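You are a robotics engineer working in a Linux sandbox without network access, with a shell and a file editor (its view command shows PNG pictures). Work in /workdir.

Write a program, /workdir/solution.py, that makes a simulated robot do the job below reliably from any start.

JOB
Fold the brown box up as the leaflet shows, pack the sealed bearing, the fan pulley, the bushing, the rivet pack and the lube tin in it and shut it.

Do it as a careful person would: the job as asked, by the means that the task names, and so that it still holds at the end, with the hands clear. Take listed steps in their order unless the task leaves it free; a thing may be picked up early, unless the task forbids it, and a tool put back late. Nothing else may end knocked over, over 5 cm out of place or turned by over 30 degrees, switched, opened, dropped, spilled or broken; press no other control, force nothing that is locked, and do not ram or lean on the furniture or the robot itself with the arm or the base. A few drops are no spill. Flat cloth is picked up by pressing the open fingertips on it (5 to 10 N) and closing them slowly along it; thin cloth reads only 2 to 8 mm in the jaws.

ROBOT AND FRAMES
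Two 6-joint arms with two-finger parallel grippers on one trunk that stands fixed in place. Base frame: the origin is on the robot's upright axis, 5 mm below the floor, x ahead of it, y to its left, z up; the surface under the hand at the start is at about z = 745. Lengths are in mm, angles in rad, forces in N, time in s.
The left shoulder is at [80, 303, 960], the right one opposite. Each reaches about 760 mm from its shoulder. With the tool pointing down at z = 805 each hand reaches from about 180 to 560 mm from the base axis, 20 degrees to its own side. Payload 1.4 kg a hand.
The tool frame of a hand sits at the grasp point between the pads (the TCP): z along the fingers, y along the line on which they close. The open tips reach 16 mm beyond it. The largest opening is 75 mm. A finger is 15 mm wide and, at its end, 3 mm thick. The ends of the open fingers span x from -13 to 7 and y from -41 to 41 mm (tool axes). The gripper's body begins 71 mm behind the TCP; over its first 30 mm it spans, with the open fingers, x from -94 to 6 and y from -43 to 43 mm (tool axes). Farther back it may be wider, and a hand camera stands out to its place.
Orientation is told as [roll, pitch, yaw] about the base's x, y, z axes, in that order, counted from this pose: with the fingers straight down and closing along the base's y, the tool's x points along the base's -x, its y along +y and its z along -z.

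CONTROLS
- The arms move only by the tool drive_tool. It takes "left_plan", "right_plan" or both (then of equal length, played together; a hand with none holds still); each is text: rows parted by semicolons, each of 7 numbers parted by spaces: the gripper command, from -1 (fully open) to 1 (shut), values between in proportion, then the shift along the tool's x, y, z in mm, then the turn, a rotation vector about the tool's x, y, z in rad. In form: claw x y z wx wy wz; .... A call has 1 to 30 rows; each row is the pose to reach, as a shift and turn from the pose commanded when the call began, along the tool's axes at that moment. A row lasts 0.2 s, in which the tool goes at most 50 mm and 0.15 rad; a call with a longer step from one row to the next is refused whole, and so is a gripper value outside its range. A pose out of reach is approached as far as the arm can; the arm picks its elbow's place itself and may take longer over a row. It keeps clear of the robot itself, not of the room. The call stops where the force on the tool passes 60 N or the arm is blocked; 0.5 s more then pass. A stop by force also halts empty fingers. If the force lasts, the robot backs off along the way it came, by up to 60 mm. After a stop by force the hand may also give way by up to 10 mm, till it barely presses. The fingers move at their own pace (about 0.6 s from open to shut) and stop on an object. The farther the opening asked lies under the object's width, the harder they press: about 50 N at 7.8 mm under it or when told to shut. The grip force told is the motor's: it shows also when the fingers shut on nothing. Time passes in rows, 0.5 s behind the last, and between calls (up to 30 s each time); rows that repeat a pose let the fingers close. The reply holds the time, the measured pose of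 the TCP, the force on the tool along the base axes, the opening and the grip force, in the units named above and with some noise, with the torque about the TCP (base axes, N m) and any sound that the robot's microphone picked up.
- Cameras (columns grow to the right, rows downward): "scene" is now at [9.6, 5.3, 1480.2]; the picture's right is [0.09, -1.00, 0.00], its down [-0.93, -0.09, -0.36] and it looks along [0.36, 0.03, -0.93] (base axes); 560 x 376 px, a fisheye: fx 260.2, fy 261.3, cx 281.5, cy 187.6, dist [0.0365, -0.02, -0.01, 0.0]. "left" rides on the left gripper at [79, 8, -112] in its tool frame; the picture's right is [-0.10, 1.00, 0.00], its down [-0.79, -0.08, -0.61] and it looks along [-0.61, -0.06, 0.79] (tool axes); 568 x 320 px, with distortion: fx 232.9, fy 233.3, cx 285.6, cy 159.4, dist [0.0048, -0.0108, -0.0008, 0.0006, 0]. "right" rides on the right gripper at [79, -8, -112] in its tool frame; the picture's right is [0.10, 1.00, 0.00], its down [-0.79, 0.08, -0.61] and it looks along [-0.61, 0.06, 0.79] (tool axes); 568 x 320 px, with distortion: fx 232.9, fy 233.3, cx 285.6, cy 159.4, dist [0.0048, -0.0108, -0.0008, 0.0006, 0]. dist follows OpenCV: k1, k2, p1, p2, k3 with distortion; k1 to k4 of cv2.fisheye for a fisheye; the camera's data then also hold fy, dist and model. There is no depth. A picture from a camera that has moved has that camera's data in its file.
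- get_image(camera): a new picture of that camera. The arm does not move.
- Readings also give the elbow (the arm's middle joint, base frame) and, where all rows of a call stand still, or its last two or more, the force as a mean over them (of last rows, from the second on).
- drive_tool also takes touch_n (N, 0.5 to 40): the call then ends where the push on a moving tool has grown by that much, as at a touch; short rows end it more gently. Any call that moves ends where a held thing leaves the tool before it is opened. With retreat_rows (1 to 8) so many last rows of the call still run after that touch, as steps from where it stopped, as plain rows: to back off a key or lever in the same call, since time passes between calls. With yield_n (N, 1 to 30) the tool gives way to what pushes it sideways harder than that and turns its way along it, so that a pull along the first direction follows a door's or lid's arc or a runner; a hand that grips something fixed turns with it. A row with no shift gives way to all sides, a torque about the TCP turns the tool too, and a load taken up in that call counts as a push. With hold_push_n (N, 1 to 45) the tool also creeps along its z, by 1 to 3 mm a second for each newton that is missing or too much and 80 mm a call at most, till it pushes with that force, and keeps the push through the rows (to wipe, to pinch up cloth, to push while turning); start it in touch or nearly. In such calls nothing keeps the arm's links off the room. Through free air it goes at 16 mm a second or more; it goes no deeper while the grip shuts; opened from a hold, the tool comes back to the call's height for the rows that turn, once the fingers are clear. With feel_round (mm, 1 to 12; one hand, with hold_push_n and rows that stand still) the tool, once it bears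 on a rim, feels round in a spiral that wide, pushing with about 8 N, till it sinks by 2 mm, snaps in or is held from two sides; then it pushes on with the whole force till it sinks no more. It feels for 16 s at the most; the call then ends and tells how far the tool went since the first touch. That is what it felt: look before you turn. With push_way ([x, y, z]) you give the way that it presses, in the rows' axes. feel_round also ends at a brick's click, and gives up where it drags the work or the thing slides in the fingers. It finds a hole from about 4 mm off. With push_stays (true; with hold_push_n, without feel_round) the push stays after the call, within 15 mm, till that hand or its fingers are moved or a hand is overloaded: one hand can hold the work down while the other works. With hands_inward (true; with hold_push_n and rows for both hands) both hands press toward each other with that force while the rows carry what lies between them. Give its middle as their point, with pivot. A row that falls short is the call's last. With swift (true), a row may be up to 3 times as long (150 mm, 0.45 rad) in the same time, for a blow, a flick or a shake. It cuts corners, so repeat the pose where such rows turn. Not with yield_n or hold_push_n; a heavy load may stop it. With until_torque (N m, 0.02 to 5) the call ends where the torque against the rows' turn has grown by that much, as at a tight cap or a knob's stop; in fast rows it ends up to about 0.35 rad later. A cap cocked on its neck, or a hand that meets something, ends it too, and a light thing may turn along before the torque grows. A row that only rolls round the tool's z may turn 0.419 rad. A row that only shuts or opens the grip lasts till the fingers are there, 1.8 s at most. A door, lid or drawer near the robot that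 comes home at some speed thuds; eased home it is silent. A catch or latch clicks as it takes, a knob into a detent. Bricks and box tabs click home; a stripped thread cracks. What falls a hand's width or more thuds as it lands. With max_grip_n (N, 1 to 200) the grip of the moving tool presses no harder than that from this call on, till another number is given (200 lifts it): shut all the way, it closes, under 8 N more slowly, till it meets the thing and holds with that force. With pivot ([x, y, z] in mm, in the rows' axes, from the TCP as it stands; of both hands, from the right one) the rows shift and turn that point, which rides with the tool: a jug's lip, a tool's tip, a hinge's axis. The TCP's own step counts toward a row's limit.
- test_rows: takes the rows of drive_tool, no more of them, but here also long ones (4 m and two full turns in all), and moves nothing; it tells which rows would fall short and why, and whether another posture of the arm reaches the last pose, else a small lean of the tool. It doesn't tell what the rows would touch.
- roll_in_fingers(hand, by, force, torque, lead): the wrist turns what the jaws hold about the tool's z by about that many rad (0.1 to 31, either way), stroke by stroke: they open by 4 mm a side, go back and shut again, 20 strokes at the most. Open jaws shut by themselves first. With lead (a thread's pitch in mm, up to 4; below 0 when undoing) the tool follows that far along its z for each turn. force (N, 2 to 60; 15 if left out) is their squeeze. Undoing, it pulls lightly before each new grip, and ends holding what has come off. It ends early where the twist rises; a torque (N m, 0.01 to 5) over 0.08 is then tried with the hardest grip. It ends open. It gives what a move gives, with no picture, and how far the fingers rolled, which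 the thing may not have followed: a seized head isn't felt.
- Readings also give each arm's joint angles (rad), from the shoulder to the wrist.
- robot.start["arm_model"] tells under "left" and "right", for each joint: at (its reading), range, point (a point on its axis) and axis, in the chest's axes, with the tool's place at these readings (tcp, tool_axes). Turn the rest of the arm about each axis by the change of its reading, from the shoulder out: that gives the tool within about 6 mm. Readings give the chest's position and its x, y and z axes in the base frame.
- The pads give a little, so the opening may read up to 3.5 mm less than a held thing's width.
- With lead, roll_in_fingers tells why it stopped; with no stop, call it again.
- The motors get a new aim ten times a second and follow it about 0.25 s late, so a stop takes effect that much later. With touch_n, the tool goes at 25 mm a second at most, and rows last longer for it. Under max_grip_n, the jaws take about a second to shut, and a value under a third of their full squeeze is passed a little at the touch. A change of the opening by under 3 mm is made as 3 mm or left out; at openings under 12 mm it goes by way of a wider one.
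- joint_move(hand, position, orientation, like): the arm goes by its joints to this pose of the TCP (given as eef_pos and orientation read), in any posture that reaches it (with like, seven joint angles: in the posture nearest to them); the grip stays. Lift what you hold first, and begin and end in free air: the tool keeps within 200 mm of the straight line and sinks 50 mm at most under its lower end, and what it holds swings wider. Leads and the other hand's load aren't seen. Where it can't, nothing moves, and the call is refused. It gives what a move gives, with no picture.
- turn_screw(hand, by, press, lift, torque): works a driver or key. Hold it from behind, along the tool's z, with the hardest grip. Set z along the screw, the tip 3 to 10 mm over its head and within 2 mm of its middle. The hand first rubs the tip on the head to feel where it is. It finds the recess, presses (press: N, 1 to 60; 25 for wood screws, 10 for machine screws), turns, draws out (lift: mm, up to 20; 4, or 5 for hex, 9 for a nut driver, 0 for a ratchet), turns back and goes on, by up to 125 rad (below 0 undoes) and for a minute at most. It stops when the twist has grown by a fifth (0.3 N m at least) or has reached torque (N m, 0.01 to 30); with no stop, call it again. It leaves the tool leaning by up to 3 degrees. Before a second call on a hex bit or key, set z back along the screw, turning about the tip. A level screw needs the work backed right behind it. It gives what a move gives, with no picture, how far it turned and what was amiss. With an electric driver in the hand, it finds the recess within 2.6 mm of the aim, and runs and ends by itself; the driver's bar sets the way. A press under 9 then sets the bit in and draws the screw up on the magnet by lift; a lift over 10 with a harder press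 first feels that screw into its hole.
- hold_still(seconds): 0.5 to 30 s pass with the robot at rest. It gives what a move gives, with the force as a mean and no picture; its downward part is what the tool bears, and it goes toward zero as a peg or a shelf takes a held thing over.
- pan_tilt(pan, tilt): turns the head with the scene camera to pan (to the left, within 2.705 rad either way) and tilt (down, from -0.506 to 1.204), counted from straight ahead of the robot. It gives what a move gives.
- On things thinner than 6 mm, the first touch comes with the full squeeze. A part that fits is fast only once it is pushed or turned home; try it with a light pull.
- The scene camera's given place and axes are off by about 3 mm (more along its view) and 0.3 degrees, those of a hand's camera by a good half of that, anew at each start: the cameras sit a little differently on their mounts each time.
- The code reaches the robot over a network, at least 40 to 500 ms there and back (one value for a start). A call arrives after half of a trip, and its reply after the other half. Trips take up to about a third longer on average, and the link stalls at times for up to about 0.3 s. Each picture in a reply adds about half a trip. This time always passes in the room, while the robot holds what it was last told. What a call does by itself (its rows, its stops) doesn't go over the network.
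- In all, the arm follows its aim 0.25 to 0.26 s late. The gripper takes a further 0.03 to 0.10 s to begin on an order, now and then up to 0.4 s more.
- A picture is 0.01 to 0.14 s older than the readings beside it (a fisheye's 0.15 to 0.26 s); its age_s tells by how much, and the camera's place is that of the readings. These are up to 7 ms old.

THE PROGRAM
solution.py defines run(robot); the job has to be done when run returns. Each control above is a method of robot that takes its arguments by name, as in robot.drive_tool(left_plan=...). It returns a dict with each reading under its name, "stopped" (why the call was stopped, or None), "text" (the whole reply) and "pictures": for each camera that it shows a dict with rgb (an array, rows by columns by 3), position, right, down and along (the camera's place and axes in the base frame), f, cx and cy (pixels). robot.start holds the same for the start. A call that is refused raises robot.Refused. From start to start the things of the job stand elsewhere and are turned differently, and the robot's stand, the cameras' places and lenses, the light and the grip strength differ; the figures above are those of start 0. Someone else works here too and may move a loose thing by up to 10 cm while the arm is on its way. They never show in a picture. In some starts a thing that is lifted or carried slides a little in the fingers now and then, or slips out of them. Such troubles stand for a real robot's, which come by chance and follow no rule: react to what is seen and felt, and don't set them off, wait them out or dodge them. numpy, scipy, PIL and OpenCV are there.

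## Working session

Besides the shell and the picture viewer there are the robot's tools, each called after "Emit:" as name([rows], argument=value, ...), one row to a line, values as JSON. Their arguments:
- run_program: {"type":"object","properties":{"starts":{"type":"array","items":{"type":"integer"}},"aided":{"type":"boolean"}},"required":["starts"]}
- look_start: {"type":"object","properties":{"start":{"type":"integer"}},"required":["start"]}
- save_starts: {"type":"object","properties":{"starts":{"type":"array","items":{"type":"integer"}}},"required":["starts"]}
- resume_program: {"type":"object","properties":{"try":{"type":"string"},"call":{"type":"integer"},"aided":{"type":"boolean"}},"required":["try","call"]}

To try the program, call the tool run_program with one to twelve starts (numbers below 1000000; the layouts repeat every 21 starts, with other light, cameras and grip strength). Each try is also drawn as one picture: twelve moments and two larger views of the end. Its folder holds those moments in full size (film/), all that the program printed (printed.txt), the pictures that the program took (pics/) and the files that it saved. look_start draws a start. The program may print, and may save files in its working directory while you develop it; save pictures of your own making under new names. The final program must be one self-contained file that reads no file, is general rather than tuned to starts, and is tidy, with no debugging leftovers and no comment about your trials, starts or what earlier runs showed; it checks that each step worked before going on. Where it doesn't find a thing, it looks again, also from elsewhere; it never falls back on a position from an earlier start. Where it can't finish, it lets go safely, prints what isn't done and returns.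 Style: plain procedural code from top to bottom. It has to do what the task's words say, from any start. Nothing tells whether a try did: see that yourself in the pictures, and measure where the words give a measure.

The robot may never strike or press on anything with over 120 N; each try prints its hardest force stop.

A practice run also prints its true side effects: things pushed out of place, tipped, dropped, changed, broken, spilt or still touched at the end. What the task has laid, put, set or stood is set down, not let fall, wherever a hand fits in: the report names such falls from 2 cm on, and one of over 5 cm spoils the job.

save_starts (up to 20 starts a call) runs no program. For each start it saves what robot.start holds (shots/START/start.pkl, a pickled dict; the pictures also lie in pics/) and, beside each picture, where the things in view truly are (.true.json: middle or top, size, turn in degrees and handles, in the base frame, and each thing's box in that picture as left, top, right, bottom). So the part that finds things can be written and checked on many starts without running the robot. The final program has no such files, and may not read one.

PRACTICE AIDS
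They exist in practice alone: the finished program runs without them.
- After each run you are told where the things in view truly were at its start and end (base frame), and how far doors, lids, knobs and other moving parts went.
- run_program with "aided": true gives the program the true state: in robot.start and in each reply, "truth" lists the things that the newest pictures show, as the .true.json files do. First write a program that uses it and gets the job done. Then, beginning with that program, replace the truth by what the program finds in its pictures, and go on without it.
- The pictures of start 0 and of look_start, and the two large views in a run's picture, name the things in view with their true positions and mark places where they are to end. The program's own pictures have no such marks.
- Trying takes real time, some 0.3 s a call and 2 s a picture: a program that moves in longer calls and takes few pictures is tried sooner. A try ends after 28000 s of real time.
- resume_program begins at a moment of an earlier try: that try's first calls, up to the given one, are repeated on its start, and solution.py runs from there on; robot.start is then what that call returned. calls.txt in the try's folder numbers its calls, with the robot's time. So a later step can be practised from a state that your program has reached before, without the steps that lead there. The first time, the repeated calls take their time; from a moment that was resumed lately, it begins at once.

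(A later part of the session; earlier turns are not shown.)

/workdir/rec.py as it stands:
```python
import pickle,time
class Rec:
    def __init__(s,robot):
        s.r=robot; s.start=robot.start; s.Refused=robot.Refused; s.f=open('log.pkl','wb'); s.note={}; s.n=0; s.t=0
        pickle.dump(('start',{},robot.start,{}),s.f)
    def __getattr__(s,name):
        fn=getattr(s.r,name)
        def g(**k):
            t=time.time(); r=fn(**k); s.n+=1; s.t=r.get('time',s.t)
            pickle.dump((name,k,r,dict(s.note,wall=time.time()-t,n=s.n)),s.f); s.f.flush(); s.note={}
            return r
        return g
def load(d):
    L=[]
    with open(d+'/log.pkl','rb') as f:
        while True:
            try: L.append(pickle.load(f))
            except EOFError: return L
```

```bash
cd /workdir && ls && wc -l src/*.py && cat exp_shut.py && cat exp_full.py && cat stub.py
```

```text
__pycache__
brief.py
build.py
cal0.py
cal1.py
data.py
dev.py
dry.py
dry_a.txt
dry_b.txt
e1.py
ed.py
ev2.pkl
ev2.py
evparts.py
evsurvey.py
exp.py
exp_edge.py
exp_full.py
exp_lid.py
exp_shut.py
final.py
flat0.py
geo.py
kin.py
lg.py
mkparts.py
mksurvey.py
mkworlds.py
mont.py
old
parts.pkl
parts.py
pics
rec.py
relook.py
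runs
shots
solution.py
src
start0
strokes.py
stub.py
survey.pkl
sync.py
t1.py
t10.py
t11.py
t12.py
t13.py
t14.py
t15.py
t16.py
t17.py
t18.py
t19.py
t2.py
t3.py
t4.py
t5.py
t6.py
t7.py
t8.py
t9.py
tab.py
tips.py
top.py
v
worlds
zs.py
    77 src/a_base.py
   135 src/b_arm.py
   113 src/c_box.py
   171 src/d_room.py
   250 src/e_move.py
   273 src/f_see.py
   227 src/g_find.py
   241 src/g_look.py
   321 src/h_carry.py
   221 src/i_work.py
   565 src/j_fold.py
   105 src/k_run.py
  2699 total
import dev,os
from dev import *
def resume(rb,what,run='069'):
    s=os.getcwd().split('start')[-1].split('_')[0]
    n=[int(l.split()[1]) for l in open(f'{D}/runs/{run}_start{s}/log.txt') if l.startswith('##') and what in l][0]
    restore(rb,f'{run}_start{s}',n); dev.LOGF=None
def run(rb):
    resume(rb,'shut the lid')
    shut_lid(); call('hold_still',seconds=20); look(); print(trs(world.last,True))
import dev
from dev import *
def run(rb): dev.run(rb); checkpoint('end')
import sys,traceback
sys.path.insert(0,'/workdir')
import rec, exp, dev
def run(robot):
    dev.LOGF=open('log.txt','w')
    try: exp.run(rec.Rec(robot))
    except Exception as e:
        t=('EXC',repr(e),[f'{f.name}:{f.lineno}' for f in traceback.extract_tb(e.__traceback__)[1:]]); print(*t); dev.out(*t)
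```

```bash
cd /workdir && cat src/j_fold.py
```

```text
# ---------------------------------------------------------------- folding

SET = 0.59                      # the share of a fold that stays when it has been held for some seconds
PINCH_PRESS = 33.0


def crease_point(name, option, finger, spot, roll, gap, force=(0, 0), skew=0.0):
    """The jaws lie across a crease, with the tip of the outer (1) or inner (-1) finger at a spot.

    The spot and the force are counted outward and upward from the crease; the roll leans the hand inward.
    """
    along, flip, pitch = option
    hinge, axis, outward, up = hinge_frame(name)
    R = turn(axis, roll) @ turn(EZ, flip * skew) @ hand_axes(flip * outward, pitch)
    return place(hinge + along * axis + spot[0] * outward + spot[1] * up, R,
                 fingertip(finger * flip * gap / 2, pitch), gap, force[0] * outward + force[1] * up)


def crease_options(alongs, *more):
    return list(product(alongs, (1, -1), PITCHES, *more))


def crease_cost(along, flip, pitch, roll=-0.35):
    return abs(along) / 200 + abs(pitch - 0.2) / 2 + abs(roll + 0.35) / 2


def polar(radius, angle):
    return radius * vec(np.cos(angle), np.sin(angle))


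def pinch_point(name, option, anchor, roll, gap, press=0.0, order=None, push=0.0):
    """The inner fingertip stands this far inside a crease, and the hand is rolled about it.

    The jaws are a little askew, so that the outer finger meets the card's edge with its lowest corner.
    """
    p, R, _, force = crease_point(name, option, -1, (-anchor, CARD / 2), roll, gap, (-push, -press), 2.5 * DEG)
    return p, R, order or gap, force


def pinch_task(name, width, roll):
    def keys(*option):
        return [shifted(pinch_point(name, option, 67 - width, 15 * DEG, 75), 55 * EZ),
                pinch_point(name, option, 67 - width, 0, 75, PINCH_PRESS),
                pinch_point(name, option, 67 - width, roll, 65, PINCH_PRESS - 4),
                pinch_point(name, option, 45, 28 * DEG, 25, PINCH_PRESS - 4)]

    options = list(product((-25, 0, 25), (1, -1), vec(2, 10, 20) * DEG))
    return options, keys, lambda along, _, pitch: abs(along) / 200 + pitch / 2


def meet_edge(arm, at, flip):
    """Close the outer fingertip onto a flat edge, just clear of the table, and set it down; returns the roll."""
    def height():
        return 75 * flip * tool_pose(arm)[1][2, 1]

    def tilt_to(goal):
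        way = np.sign(goal - height())
        step = true_joints_for(arm, *at(0.01 * way, 75)[:2]) - true_joints_for(arm, *at(0, 75)[:2])
        steps.append("%.1f" % height())  # DEV
        for _ in range(12):
            if way * (goal - height()) > 0:
                send_rows([arm], np.array([[np.r_[arm.command + step, arm.gap]]]))
                steps.append(".")  # DEV

    steps = []  # DEV
    tilt_to(min(height(), -2.2))
    on_table = height()
    for _ in range(3):
        tilt_to(height() + 0.25)
        gap = grip(arm, 45, 9)
        steps.append("[%.1f]" % gap)  # DEV
        grip(arm, gap - 3, 9)
        if grip(arm, gap - 3, 17) > gap - 0.65:             # the edge is a harder stop than friction is
            break
    tilt_to(min(height(), on_table + 0.1))
    log("  tilt", "".join(steps) + "%.1f" % height(), arm.read_grip)  # DEV
    return height() / 75


def land(arm, at, roll, outward):
    """Press a fingertip down on its spot, anew if it comes down beside it; returns how far outward it stands."""
    aside = np.zeros(3)
    for again in (False, True):
        if again:
            move(arm, at(roll, 75, 4))
        move(arm, shifted(at(roll, 75), 45 * EZ + aside), shifted(at(roll, 75), 8 * EZ + aside), step=10, free=True)
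        move(arm, *[(p + aside, *others) for p, *others in (at(roll, 75, press) for press in (0, 4, 22))],
             at(roll, 75, PINCH_PRESS), step=3)
        miss = -lag(arm, arm.aim) @ outward
        world.landings = getattr(world, "landings", "") * again + " %d" % round(miss)  # DEV
        if -3 < miss < 5:
            break
        aside = -0.8 * np.clip(miss, -15, 15) * outward
    return miss


def pinch(arm, name, option, width, start, angle, roll):
    """One stroke toward an angle: one fingertip pins the card while the other carries the panel's edge over.

    Returns the angle that the stroke should have reached, or 0 if the edge got away at once.
    """
    anchor, flat = min(67 - width * np.cos(start), 48), start < 21 * DEG

    def at(*arguments):
        return pinch_point(name, option, anchor, *arguments)

    def slant(now):
        return np.arcsin(np.minimum(np.sin(start) + anchor / width * np.sin(now), 0.995))

    def span(now):
        return anchor * np.cos(now) + width * np.cos(slant(now))

    outward, push = hinge_frame(name)[2], world.edge_push
    landed = land(arm, at, (-3.6 if flat else 2) / 75, outward)
    if flat:
        # Only friction lifts a flat edge: the jaws keep closing, to squeeze as hard as the inner fingertip holds.
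        rolls = np.linspace(meet_edge(arm, at, option[1]) + DEG, roll, 22)
        first = arm.read_gap  # DEV
        gaps = span(rolls) + np.clip(arm.read_gap - span(0), -8, 3)
        orders = gaps - np.interp(rolls / DEG, (-1, 3, 12, 30), (6.2, 7.5, 10, 14))
        play(arm, [at(now, gap, PINCH_PRESS + push, order, push) for now, gap, order in zip(rolls, gaps, orders)],
             hold=2, max_grip_n=30)
        caught = arm.read_grip > 1
    else:
        caught = grip(arm, 45, 9) > 47 or start > 40 * DEG
        first = arm.read_gap  # DEV
        least = anchor * np.cos(roll) + max(width * np.cos(angle - roll), 2) + 1
        move(arm, *[at(now, span(now), PINCH_PRESS, max(span(now) - 14, least), push / 3)
                    for now in np.linspace(0, roll, 8)[1:]], step=8, hold=2, max_grip_n=11)
    reached = min(roll + slant(roll), angle) * caught
    slid = lag(arm, at(roll, arm.read_gap)) @ outward + landed
    if slid > 15:
        world.most_push = max(push - 2, -2)
    world.edge_push = min(push + 3 * (flat and arm.in_step and (slid < -9 or not reached)), world.most_push)
    lever = anchor + min(slid - landed + 3, 0)
    if reached and lever > 36 and angle > roll + np.pi / 2:
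        gap = (lever * np.sin(angle) + CARD / 2 * (1 + np.cos(angle))) / np.sin(angle - roll)
        for less in (0, 3.5, 7):
            move(arm, at(roll, gap - less, PINCH_PRESS, gap - less - 2), step=3, hold=2, max_grip_n=25)
            if name not in WALLS or arm.read_grip > 1.5:    # a side is far enough over when its ears resist
                break
        reached = angle
    if reached == angle:
        wait(8)
    show(arm, "pinch%s, %.0f %s%d %s want %.0f" % (world.landings, anchor, "pe"[int(flat)], push, vec(first, arm.read_gap, arm.read_grip, slid), reached / DEG), fingertip(-option[1] * arm.read_gap / 2, option[2]))  # DEV
    move(arm, at(roll - 3 * DEG, 75, 20), at(roll - 11 * DEG, 75, 3), shifted(at(15 * DEG, 75), 6 * EZ), step=5)
    move(arm, shifted(at(15 * DEG, 75), 55 * EZ), free=True)
    if not arm.in_step:
        take_control(arm)
    world.strokes[name].append(reached)
    return reached


def fold_panel(name, angle):
    """Fold a panel to an angle, stroke by stroke."""
    width = PANELS[name].width * world.x[SIZE]
    arm, option = take_places("fold the " + name, pinch_task(name, width, 31 * DEG))
    pose, strokes = world.x[POSE], world.strokes[name]
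    for _ in range(8):
        lifted = strokes[-1] or angle_of(name) > 33 * DEG
        start = np.clip(angle_of(name), 0, (90 if lifted else 5) * DEG)
        reached = pinch(arm, name, option, width, start, angle, 31 * DEG)
        expect(name, max(strokes) * (SET if angle in strokes else 0.5), (7 if reached else 15) * DEG)
        look(arm)
        if reached == angle or pose_distance(pose, world.x[POSE]) > 25:
            break
    if strokes.count(angle) > 1 and angle_of(name) > SET * angle / 2:
        world.x[crease(name)] = SET * angle         # seen edge-on, an upright panel shows its angle poorly
    leave(arm)


def lift_inner_wall():
    arm, option = take_places("lift the inner wall", pinch_task("wall top", 53, 42 * DEG))
    start = max(front_angles()[1], 0)
    expect("wall top", 0, 2 * DEG)
    expect("inner wall", max(start, 0.4 * pinch(arm, "wall top", option, 53, start, 75 * DEG, 42 * DEG)))
    look(arm)
    leave(arm)


EAR_SPOTS = {(x, y): 0.2 * (y < 0) for x in (-50, 0, 50) for y in (-155, 200, 280)}


def fold_ear(name, angle):
    """Take an ear loosely between the jaws from above and twist it round its crease, with its side wall upright."""
    side = PANELS[name].parent
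    start, first_side = angle_of(name), angle_of(side)

    def at(option, now, gap=8.0, side_angle=np.pi / 2):
        flip, lean, heading = option
        hinge, axis, outward, inward = hinge_frame(name, with_angles({side: side_angle}))
        along = blend(outward, inward, now)
        R = turn(blend(EX, EY, heading), lean) @ hand_axes(flip * unit(cross(along, EZ)))
        return place(hinge + 37 * along, R, vec(-8, 0, 16), gap + 20 * abs(R[:, 1] @ axis))

    def keys(*option):
        first = at(option, start, 30, first_side)
        return [shifted(first, 55 * EZ), first] + [at(option, now) for now in np.linspace(start, angle, 4)[1:]]

    options = list(product((1, -1), vec(0, 7, 14, 20) * DEG, np.arange(-150, -29, 30) * DEG))
    arm, option = take_places("fold the " + name, (options, keys, lambda _, lean, __: 2 * lean),
                              holding(EAR_SPOTS, 18), [name])
    move(arm, keys(*option)[1], at(option, start), step=10, hold=1, free=True, max_grip_n=40)
    work(arm, [at(option, now) for now in np.linspace(start, angle, 19)], 14)
    show(arm, "ear", vec(-8, 0, 16))  # DEV
    wait(7)
    stays = SET * (angle - 5 * DEG)
    work(arm, [at(option, now, gap) for now, gap in np.linspace((angle, 8), (stays, 36), 8)[1:]], 16)
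    move(arm, shifted(arm.aim, 40 * EZ), shifted(arm.aim, 60 * EZ, 75))
    expect(name, stays)
    expect(side, 79 * DEG, 5 * DEG)
    look(arm)
    leave(arm)


def front_angles():
    wall, top, inner = (world.x[crease(name)] for name in FRONT)
    return wall, top + inner


FLOOR_SPOTS = {(x, y): abs(x) / 400 + 0.25 * (y > 90) for x in (-30, 0, 30) for y in (25, 50, 70, 115)}


def raise_front():
    """Take the lifted inner wall between the pads and carry it up till the front wall stands."""
    wall, hem = front_angles()

    def at(option, wall, gap=0.0, pull=0.0):
        slope = 48 * DEG + wall / 2
        return crease_point("front wall", option, 1, polar(55, wall) + polar(27, slope), slope - np.pi / 2, gap,
                            polar(pull, wall + np.pi / 2))

    def under(option, away):
        slope = max(wall + hem, 50 * DEG)
        edge = polar(55, wall) + polar(46, wall + hem) - (0, CARD / 2)
        spot = edge - polar(min((edge[1] - 1) / np.sin(slope), 22), slope) + away
        return crease_point("front wall", option, 1, spot, slope - np.pi / 2, 36)

    def keys(*option):
        return [under(option, (35, 45)), under(option, (2, 0)), at(option, 60 * DEG, 40),
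                at(option, 90 * DEG)]

    arm, option = take_places("raise the front wall", (crease_options((-25, 0, 25)), keys, crease_cost),
                              holding(FLOOR_SPOTS, 25), FRONT)
    wall, hem = front_angles()
    if wall + hem < 8 * DEG:
        raise Failed("the inner wall lies flat")
    move(arm, under(option, (24, 1)), step=10, free=True)
    move(arm, under(option, (1, 0)), step=5)
    show(arm, "under", fingertip(option[1] * 18, option[2]))  # DEV
    work(arm, between(arm.aim, at(option, wall), 8), max_grip_n=30, hold=2)
    show(arm, "clamp %s" % arm.read_gap, fingertip(0, option[2]))  # DEV
    if arm.read_gap < 1:
        for name in FRONT[1:]:
            expect(name, 0, 2 * DEG)
        raise Failed("the fingers missed the inner wall")
    bend(arm, [at(option, now, pull=3.5) for now in np.linspace(wall + 0.1, 90 * DEG, 15)])
    wait(7)
    work(arm, [at(option, now * DEG) for now in (80, 70, 60)], 12)
    grip(arm, 40, 30)
    move(arm, shifted(arm.aim, 45 * EZ, 75))
    expect("front wall", 48 * DEG)
    expect("inner wall", hem)
    look(arm)
    leave(arm)


HEM_ROLL = -28 * DEG
RAIL, RAIL_PITCH = vec(-84, 0, -66), -28 * DEG      # the gripper's far rail, and the pitch that sets it on a wall


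def hem_push(option, wall, hem, effort=1.0, away=(0, 0)):
    """The inner fingertip pushes on the inner wall, and the outer finger is just outside the front wall."""
    slope = (wall + hem) / DEG
    spot = polar(55, wall) + polar(35, wall + hem) + polar(CARD / 2, wall + hem - np.pi / 2) + away
    gap = np.interp(slope, (180, 200), (42, 35))
    force = effort * polar(np.interp(slope, (100, 170, 205), (1.5, 7, 12)), min(slope + 100, 270) * DEG)
    return crease_point("front wall", option, -1, spot, HEM_ROLL, gap, force)


def hem_squeeze(option, share):
    """The outer fingertip stays on the front wall while the jaws shut and the hand comes upright."""
    roll = (1 - share) * HEM_ROLL
    return crease_point("front wall", option, 1, (CARD / 2, 23), roll, 36 - 27 * share, polar(14, roll - np.pi / 2))


def hem_press(option, press, gap=0.0):
    """The jaws are round the doubled front wall, and the gripper's rail presses on its top."""
    p, R, _, force = crease_point("front wall", (*option[:2], RAIL_PITCH), 0, (-3.5, 17), 0.0, gap, (0, -press))
    return p, R, gap, np.r_[force[:3], RAIL]


def roll_hem():
    """Push the inner wall over the ears, squeeze it against the front wall and press its tabs home."""
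    wall, hem = front_angles()

    def keys(*option):
        return [hem_push(option, wall, hem, 0, (15, lift)) for lift in (45, 5)] \
            + [hem_push(option, np.pi / 2, np.pi / 2), hem_squeeze(option, 1), hem_press(option, 50)]

    options = [(-flip * along, flip, pitch) for along, flip, pitch in crease_options((40, 55))]
    arm, option = take_places("roll the inner wall over", (options, keys, lambda _, __, pitch: abs(pitch) / 2),
                              holding(FLOOR_SPOTS, 22), FRONT + FRONT_EARS)
    move(arm, keys(*option)[1], step=10, free=True, max_grip_n=200)
    hems = np.maximum(np.linspace(55 * DEG, 120 * DEG, 14), hem)
    work(arm, [hem_push(option, *state) for state in np.linspace((wall, hem, 0.5), (82 * DEG, hems[0], 1), 8)]
         + [hem_push(option, 85 * DEG, now) for now in hems], 9, hold=3)
    for effort in (1.4, 1.8):
        hem_state(arm, "down")  # DEV
        if tool_point(arm, fingertip(0, option[2]))[2] > box_point(0, 0, 35)[2]:
            work(arm, [hem_push(option, 85 * DEG, hems[-1], effort)], hold=4)
    hem_state(arm, "down")  # DEV
    squeezes = [hem_squeeze(option, share) for share in np.linspace(0, 1, 9)]
    work(arm, [(p, R, (gap - 4) * (gap > 16), force) for p, R, gap, force in squeezes], 4, hold=10)
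    hem_state(arm, "squeeze")  # DEV
    if 5 < arm.read_gap < 21:
        lock_hem(arm, option)
    move(arm, shifted(arm.aim, 0))
    move(arm, shifted(arm.aim, 0, 40.0 if world.locked else 75.0), hold=2, max_grip_n=30)
    move(arm, shifted(arm.aim, 70 * EZ), step=10)
    angles = (90, 82, 98, 90, 90, 89, 89) if world.locked else (50, 25, 72)
    for name, angle in zip(FRONT + FRONT_EARS + WALLS[:2], angles):
        expect(name, angle * DEG, DEG if world.locked else 7 * DEG)
    leave(arm)


def lock_hem(arm, option):
    """Squeeze the walls together, ease the grip so that they can slide in it, and press till the tabs click."""
    clicks = world.clicks
    work(arm, [hem_press(option, 6)], 4, hold=2, max_grip_n=4)
    for _ in range(4):
        if arm.read_grip > 15:                  # a grip that does not ease has to be taken anew
            grip(arm, 14, 200)
        work(arm, [hem_press(option, 4)], hold=9, max_grip_n=200)
        hem_state(arm, "tight")  # DEV
        for force in (14, 26, 36, 45, 51):
            work(arm, [hem_press(option, force)], hold=9, max_grip_n=4)
            hem_state(arm, "press %d" % force)  # DEV
            if world.clicks - clicks >= 2:
                world.locked = True
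            if world.locked or arm.read_gap < 5:
                return
            if arm.read_grip > 15:
                break


def lid_angles():
    return vec(world.x[crease("back wall")], world.x[crease("lid")])


def lid_ridge(wall, lid):
    """Where the flap's crease is, counted from the back wall's crease."""
    return polar(48, wall) + polar(173, wall + lid)


TRAY_SPOTS = {(x, y): abs(x) / 200 for x in (-30, 0, 30) for y in (-40, -20, 0, 30)}


def lift_lid():
    """Lift the lid by its upright flap, so that a finger gets under it."""
    flap, top = world.x[crease("flap")], 70 * DEG

    def at(option, slope, gap):
        roll = max(slope + flap - 92 * DEG, -40 * DEG)
        spot = lid_ridge(0.8 * slope, 0.2 * slope) + polar(18, slope + flap) + polar(min(gap / 2, 9), roll)
        return crease_point("back wall", option, 1, spot, roll, gap)

    def keys(*option):
        first = at(option, 0, 30)
        return [shifted(first, -55 * first[1][:, 2]), first, at(option, top, 0)]

    arm, option = take_places("lift the lid", (crease_options((-25, 0, 25)), keys, crease_cost),
                              holding(TRAY_SPOTS, 15), LID)
    move(arm, at(option, 0, 30), step=10, free=True)
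    grip(arm, 0, 20)
    work(arm, [at(option, now, 0) for now in np.linspace(0, top, 10)], 15)
    wait(7)
    work(arm, [at(option, now, 0) for now in np.linspace(top, 0.35 * top, 6)], 15)
    grip(arm, 40, 20)
    move(arm, shifted(arm.aim, -50 * arm.aim[1][:, 2], 75))
    expect("back wall", 26 * DEG)
    expect("lid", 0, 3 * DEG)
    look(arm)
    leave(arm)


def lid_push(option, angles, away=0.0, force=(0, 0), gap=0.0):
    """A fingertip lies against the lid's outer face near the flap; the other one takes over as the lid sinks."""
    along, twist, pitch = option
    hinge, axis, outward, up = hinge_frame("back wall")
    slope = np.sum(angles)
    lean = np.interp(slope / DEG, (20, 90), (36, 25)) * DEG
    spot = lid_ridge(*angles) - polar(26, max(slope, np.pi / 2 - lean)) + polar(CARD / 2 + away, slope - np.pi / 2)
    R = turn(axis, -lean - 17 * DEG * abs(np.sin(twist))) @ turn(outward, pitch) @ turn(EZ, twist) @ hand_axes(-axis)
    first, second = (vec(6 * np.cos(twist), side * np.sign(twist) * gap / 2, 16) for side in (1, -1))
    normal = blend(outward, up, slope - np.pi / 2)
    sunk = max(normal @ R @ (first - second), 0)
    tip = hinge + along * axis + spot[0] * outward + max(spot[1], 14) * up + sunk * normal
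    return tip - R @ first, R, gap, np.r_[force[0] * outward + force[1] * up, second if sunk else first]


LID_OPTIONS = list(product((-20, 0, 20), vec(-90, -60, -30, 0, 30, 60, 90) * DEG, vec(-25, -12, 0, 12, 25) * DEG))


def lid_cost(along, _, pitch):
    return abs(along) / 100 + abs(pitch) / 2


def raise_back():
    """Push the lid up from behind till the back wall stands, and keep it there to set the creases."""
    start, end = np.minimum(lid_angles(), vec(20, 0) * DEG), vec(90, 25) * DEG

    def keys(*option):
        first = lid_push(option, start, 12)
        return [shifted(first, 45 * hinge_frame("back wall")[2] + 15 * EZ), first,
                lid_push(option, end / 2), lid_push(option, end)]

    arm, option = take_places("raise the back wall", (LID_OPTIONS, keys, lid_cost), holding(TRAY_SPOTS, 15), LID)
    move(arm, keys(*option)[1], step=10, free=True)
    work(arm, [lid_push(option, now) for now in np.r_[np.linspace(start, (end[0], 15 * DEG), 14), [end]]], 14)
    wait(9)
    work(arm, [lid_push(option, now) for now in np.linspace(end, 0.4 * end, 8)], 25)
    move(arm, shifted(arm.aim, 60 * hinge_frame("back wall")[2]))
    expect("back wall", 48 * DEG)
    expect("lid", 11 * DEG, 4 * DEG)
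    leave(arm)


def straddle(option, slope, ahead, depth, force=(0, 0), gap=None, finger=1, slid=0.0):
    """The inner fingertip lies on the sloping lid; the outer one is this far ahead of its end and under its face."""
    gap = gap or np.interp(depth, (28, 36), (58, 75))
    tilt = np.arcsin(depth / gap)
    spot = (slid - 183, 48) + polar(173 + ahead, slope * DEG) + polar(CARD / 2 - depth, slope * DEG + np.pi / 2)
    if finger < 0:
        spot = spot - polar(gap, slope * DEG - tilt)
    return crease_point("front wall", option, finger, spot, slope * DEG - tilt, gap, force)


def front_stop(option, away=0.0, height=30.0):
    """The shut fingers stand against the outside of the front wall."""
    return crease_point("front wall", option, 0, (5 + away, height), -38 * DEG, 0.0)


def back_stop(option, away=0.0, push=0.0, height=26.0):
    """The shut fingers lean against the top of the back wall."""
    hinge, axis, outward, up = hinge_frame("back wall")
    R = turn(axis, -7 * DEG) @ turn(outward, option[2]) @ hand_axes(-np.sign(option[1]) * outward)
    return place(hinge + (10 + away) * outward + (height + 20) * up, R, vec(-6, 0, -4), 0.0,
                 -push * (outward + 0.35 * up))


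def swing_angles(count):
    """The angles that the back wall and the lid go through, from where they rest, as the lid is pushed over."""
    wall, lid = lid_angles()
    slopes = np.r_[np.linspace(min(wall + lid, 53 * DEG), 135 * DEG, count - 1), 152 * DEG]
    walls = np.minimum(wall + 0.6 * (slopes - wall - lid), np.pi / 2)
    return np.c_[walls, slopes - walls]


def swing_keys(*option):
    first, *others = (lid_push(option, now, away, gap=55) for now, away in zip(swing_angles(3), (20, 0, 0)))
    return [shifted(first, 45 * hinge_frame("back wall")[2]), first, *others, back_stop(option, 0, 10)]


def tuck_keys(*option):
    return [front_stop(option, 30, 70), front_stop(option), straddle(option, 42, 34, 36),
            straddle(option, 12, -10, 30, (-8, -2)), straddle(option, 0, 12, -8, (0, -14), 75, -1)]


SWING = [option for option in LID_OPTIONS if abs(option[1]) > 1], swing_keys, lid_cost
TUCK = crease_options([0]), tuck_keys, crease_cost


def plan_shutting(parts):
    """The rating, arm and option for the hand in front of the box, and those for the hand behind it."""
    return [(ranked(*task, [arm], parts, card_blocks(LID)) or [(0, arm, None)])[0]
            for task, arm in ((TUCK, world.front_arm), (SWING, other(world.front_arm)))]


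def place_for_shutting(pull):
    place_box([TUCK, SWING], lambda: min(plan[0] for plan in plan_shutting([])), pull)


def tuck_flap(front, grasp, back, option):
    """Bend the flap against the hand behind the box, lower it behind the front wall and press the lid home.

    The box slides easily and the creases differ, so the hand behind tells where the box is, and the forces
    are adjusted step by step by how far the hand in front lags.
    """
    outward, force, slid = hinge_frame("back wall")[2], vec(0, 2), 0.0

    def both(front_point, back_point, rows):
        room = 0 if front.in_step and back.in_step else 10 * outward        # they came too close
        play_joints([track(front, between(front.aim, front_point, rows)),
                     track(back, [(p + room, *others) for p, *others in between(back.aim, back_point, rows)])])
        front.aim, back.aim = front_point, back_point
        lid_state(front, back, force)  # DEV

    def step(slope, ahead, depth, rows=2):
        nonlocal force, slid
        both(straddle(grasp, slope, ahead, depth, -force, slid=slid), back_stop(option, -6, force[0] + 2), rows)
        slid = lag(back, back_stop(option, -2)) @ outward
        wanted = [straddle(grasp, slope, ahead, depth, finger=finger, slid=slid) for finger in (1, -1)]
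        lags = vec(lag(front, wanted[0]) @ outward, -lag(front, wanted[1])[2])
        force = np.clip(force + 0.33 * np.clip(lags, -8, 8), (0, 1), (18, 14))
        return lags

    step(21, 30, 36, 5)
    force[0] = 0
    for ahead, depth in ((16, 42), (6, 46), (-4, 47)):      # the finger reaches past the flap's edge and follows it
        step(21, ahead, depth)
    for _ in range(4):
        if step(21, -12, 46)[0] < 3:
            break
    step(21, -7, 36, 3)
    for ahead in (-7, -10, -13):
        for _ in range(5):
            if step(20, ahead, 28)[0] < 2.5:
                break
        if any(step(slope, ahead, 27)[1] < 3 and slope < 10 for slope in (16, 12, 9, 9, 9, 9)):
            break
    both(straddle(grasp, 6, -2, 16, (-0.8 * force[0], -10), 62, slid=slid), back.aim, 3)
    for press in (14, 19, 24):
        slid = lag(back, back_stop(option, -2)) @ outward + 8
        both(straddle(grasp, 0, 12, -8, (0, -press), 75, -1, slid), back_stop(option, -slid, 6), 5)
        if lag(front, front.aim)[2] > -4:
            break
    wait(8)
    slid = lag(back, back_stop(option)) @ outward
    both(front.aim, back_stop(option, -slid, 2), 3)
    both(shifted(front.aim, 0), back.aim, 5)
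    both(shifted(front.aim, 50 * EZ), back.aim, 5)
    move_box(world.x[POSE] - (lag(back, back_stop(option)) @ outward) * outward)


def shut_lid():
    """Swing the lid over, take it over with the other hand and tuck its flap in."""
    place_for_shutting(0.3)
    (_, front, grasp), (_, back, option) = plan_shutting(part_blocks())
    if not (grasp and option):
        raise Failed("the arms have no room to shut the lid")
    log("plan shut", np.round(grasp, 1), np.round(option, 1))  # DEV
    travel(front, front_stop(grasp, 30, 70))
    move(front, front_stop(grasp), max_grip_n=40)
    travel(back, swing_keys(*option)[0])
    look(back)
    move(back, swing_keys(*option)[1], step=10, free=True)
    *angles, (wall, lid) = swing_angles(9)[1:]
    move(back, *[lid_push(option, now, gap=55) for now in angles], lid_push(option, (wall, lid), 0, (0, -2), 55),
         step=14)
    expect("back wall", wall, DEG)
    expect("lid", lid)
    look(back)
    slid = -48 * np.cos(wall)
    move(front, front_stop(grasp, 30), front_stop(grasp, 35, 150), straddle(grasp, 42, 34, 36, slid=slid), step=20)
    move(front, straddle(grasp, 21, 34, 36, (0, -1), finger=-1, slid=slid), step=8)
    move(back, shifted(back.aim, 25 * EZ + 20 * hinge_frame("back wall")[2]), back_stop(option, 40, height=80),
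         back_stop(option, 25), step=15)
    take_view(back)  # DEV
    tuck_flap(front, grasp, back, option)
    move(back, back_stop(option), back_stop(option, 40), back_stop(option, 50, height=80), step=6)
    for name in LID[:2]:
        expect(name, np.pi / 2)
    expect("flap", 85 * DEG)
    leave(back)
```

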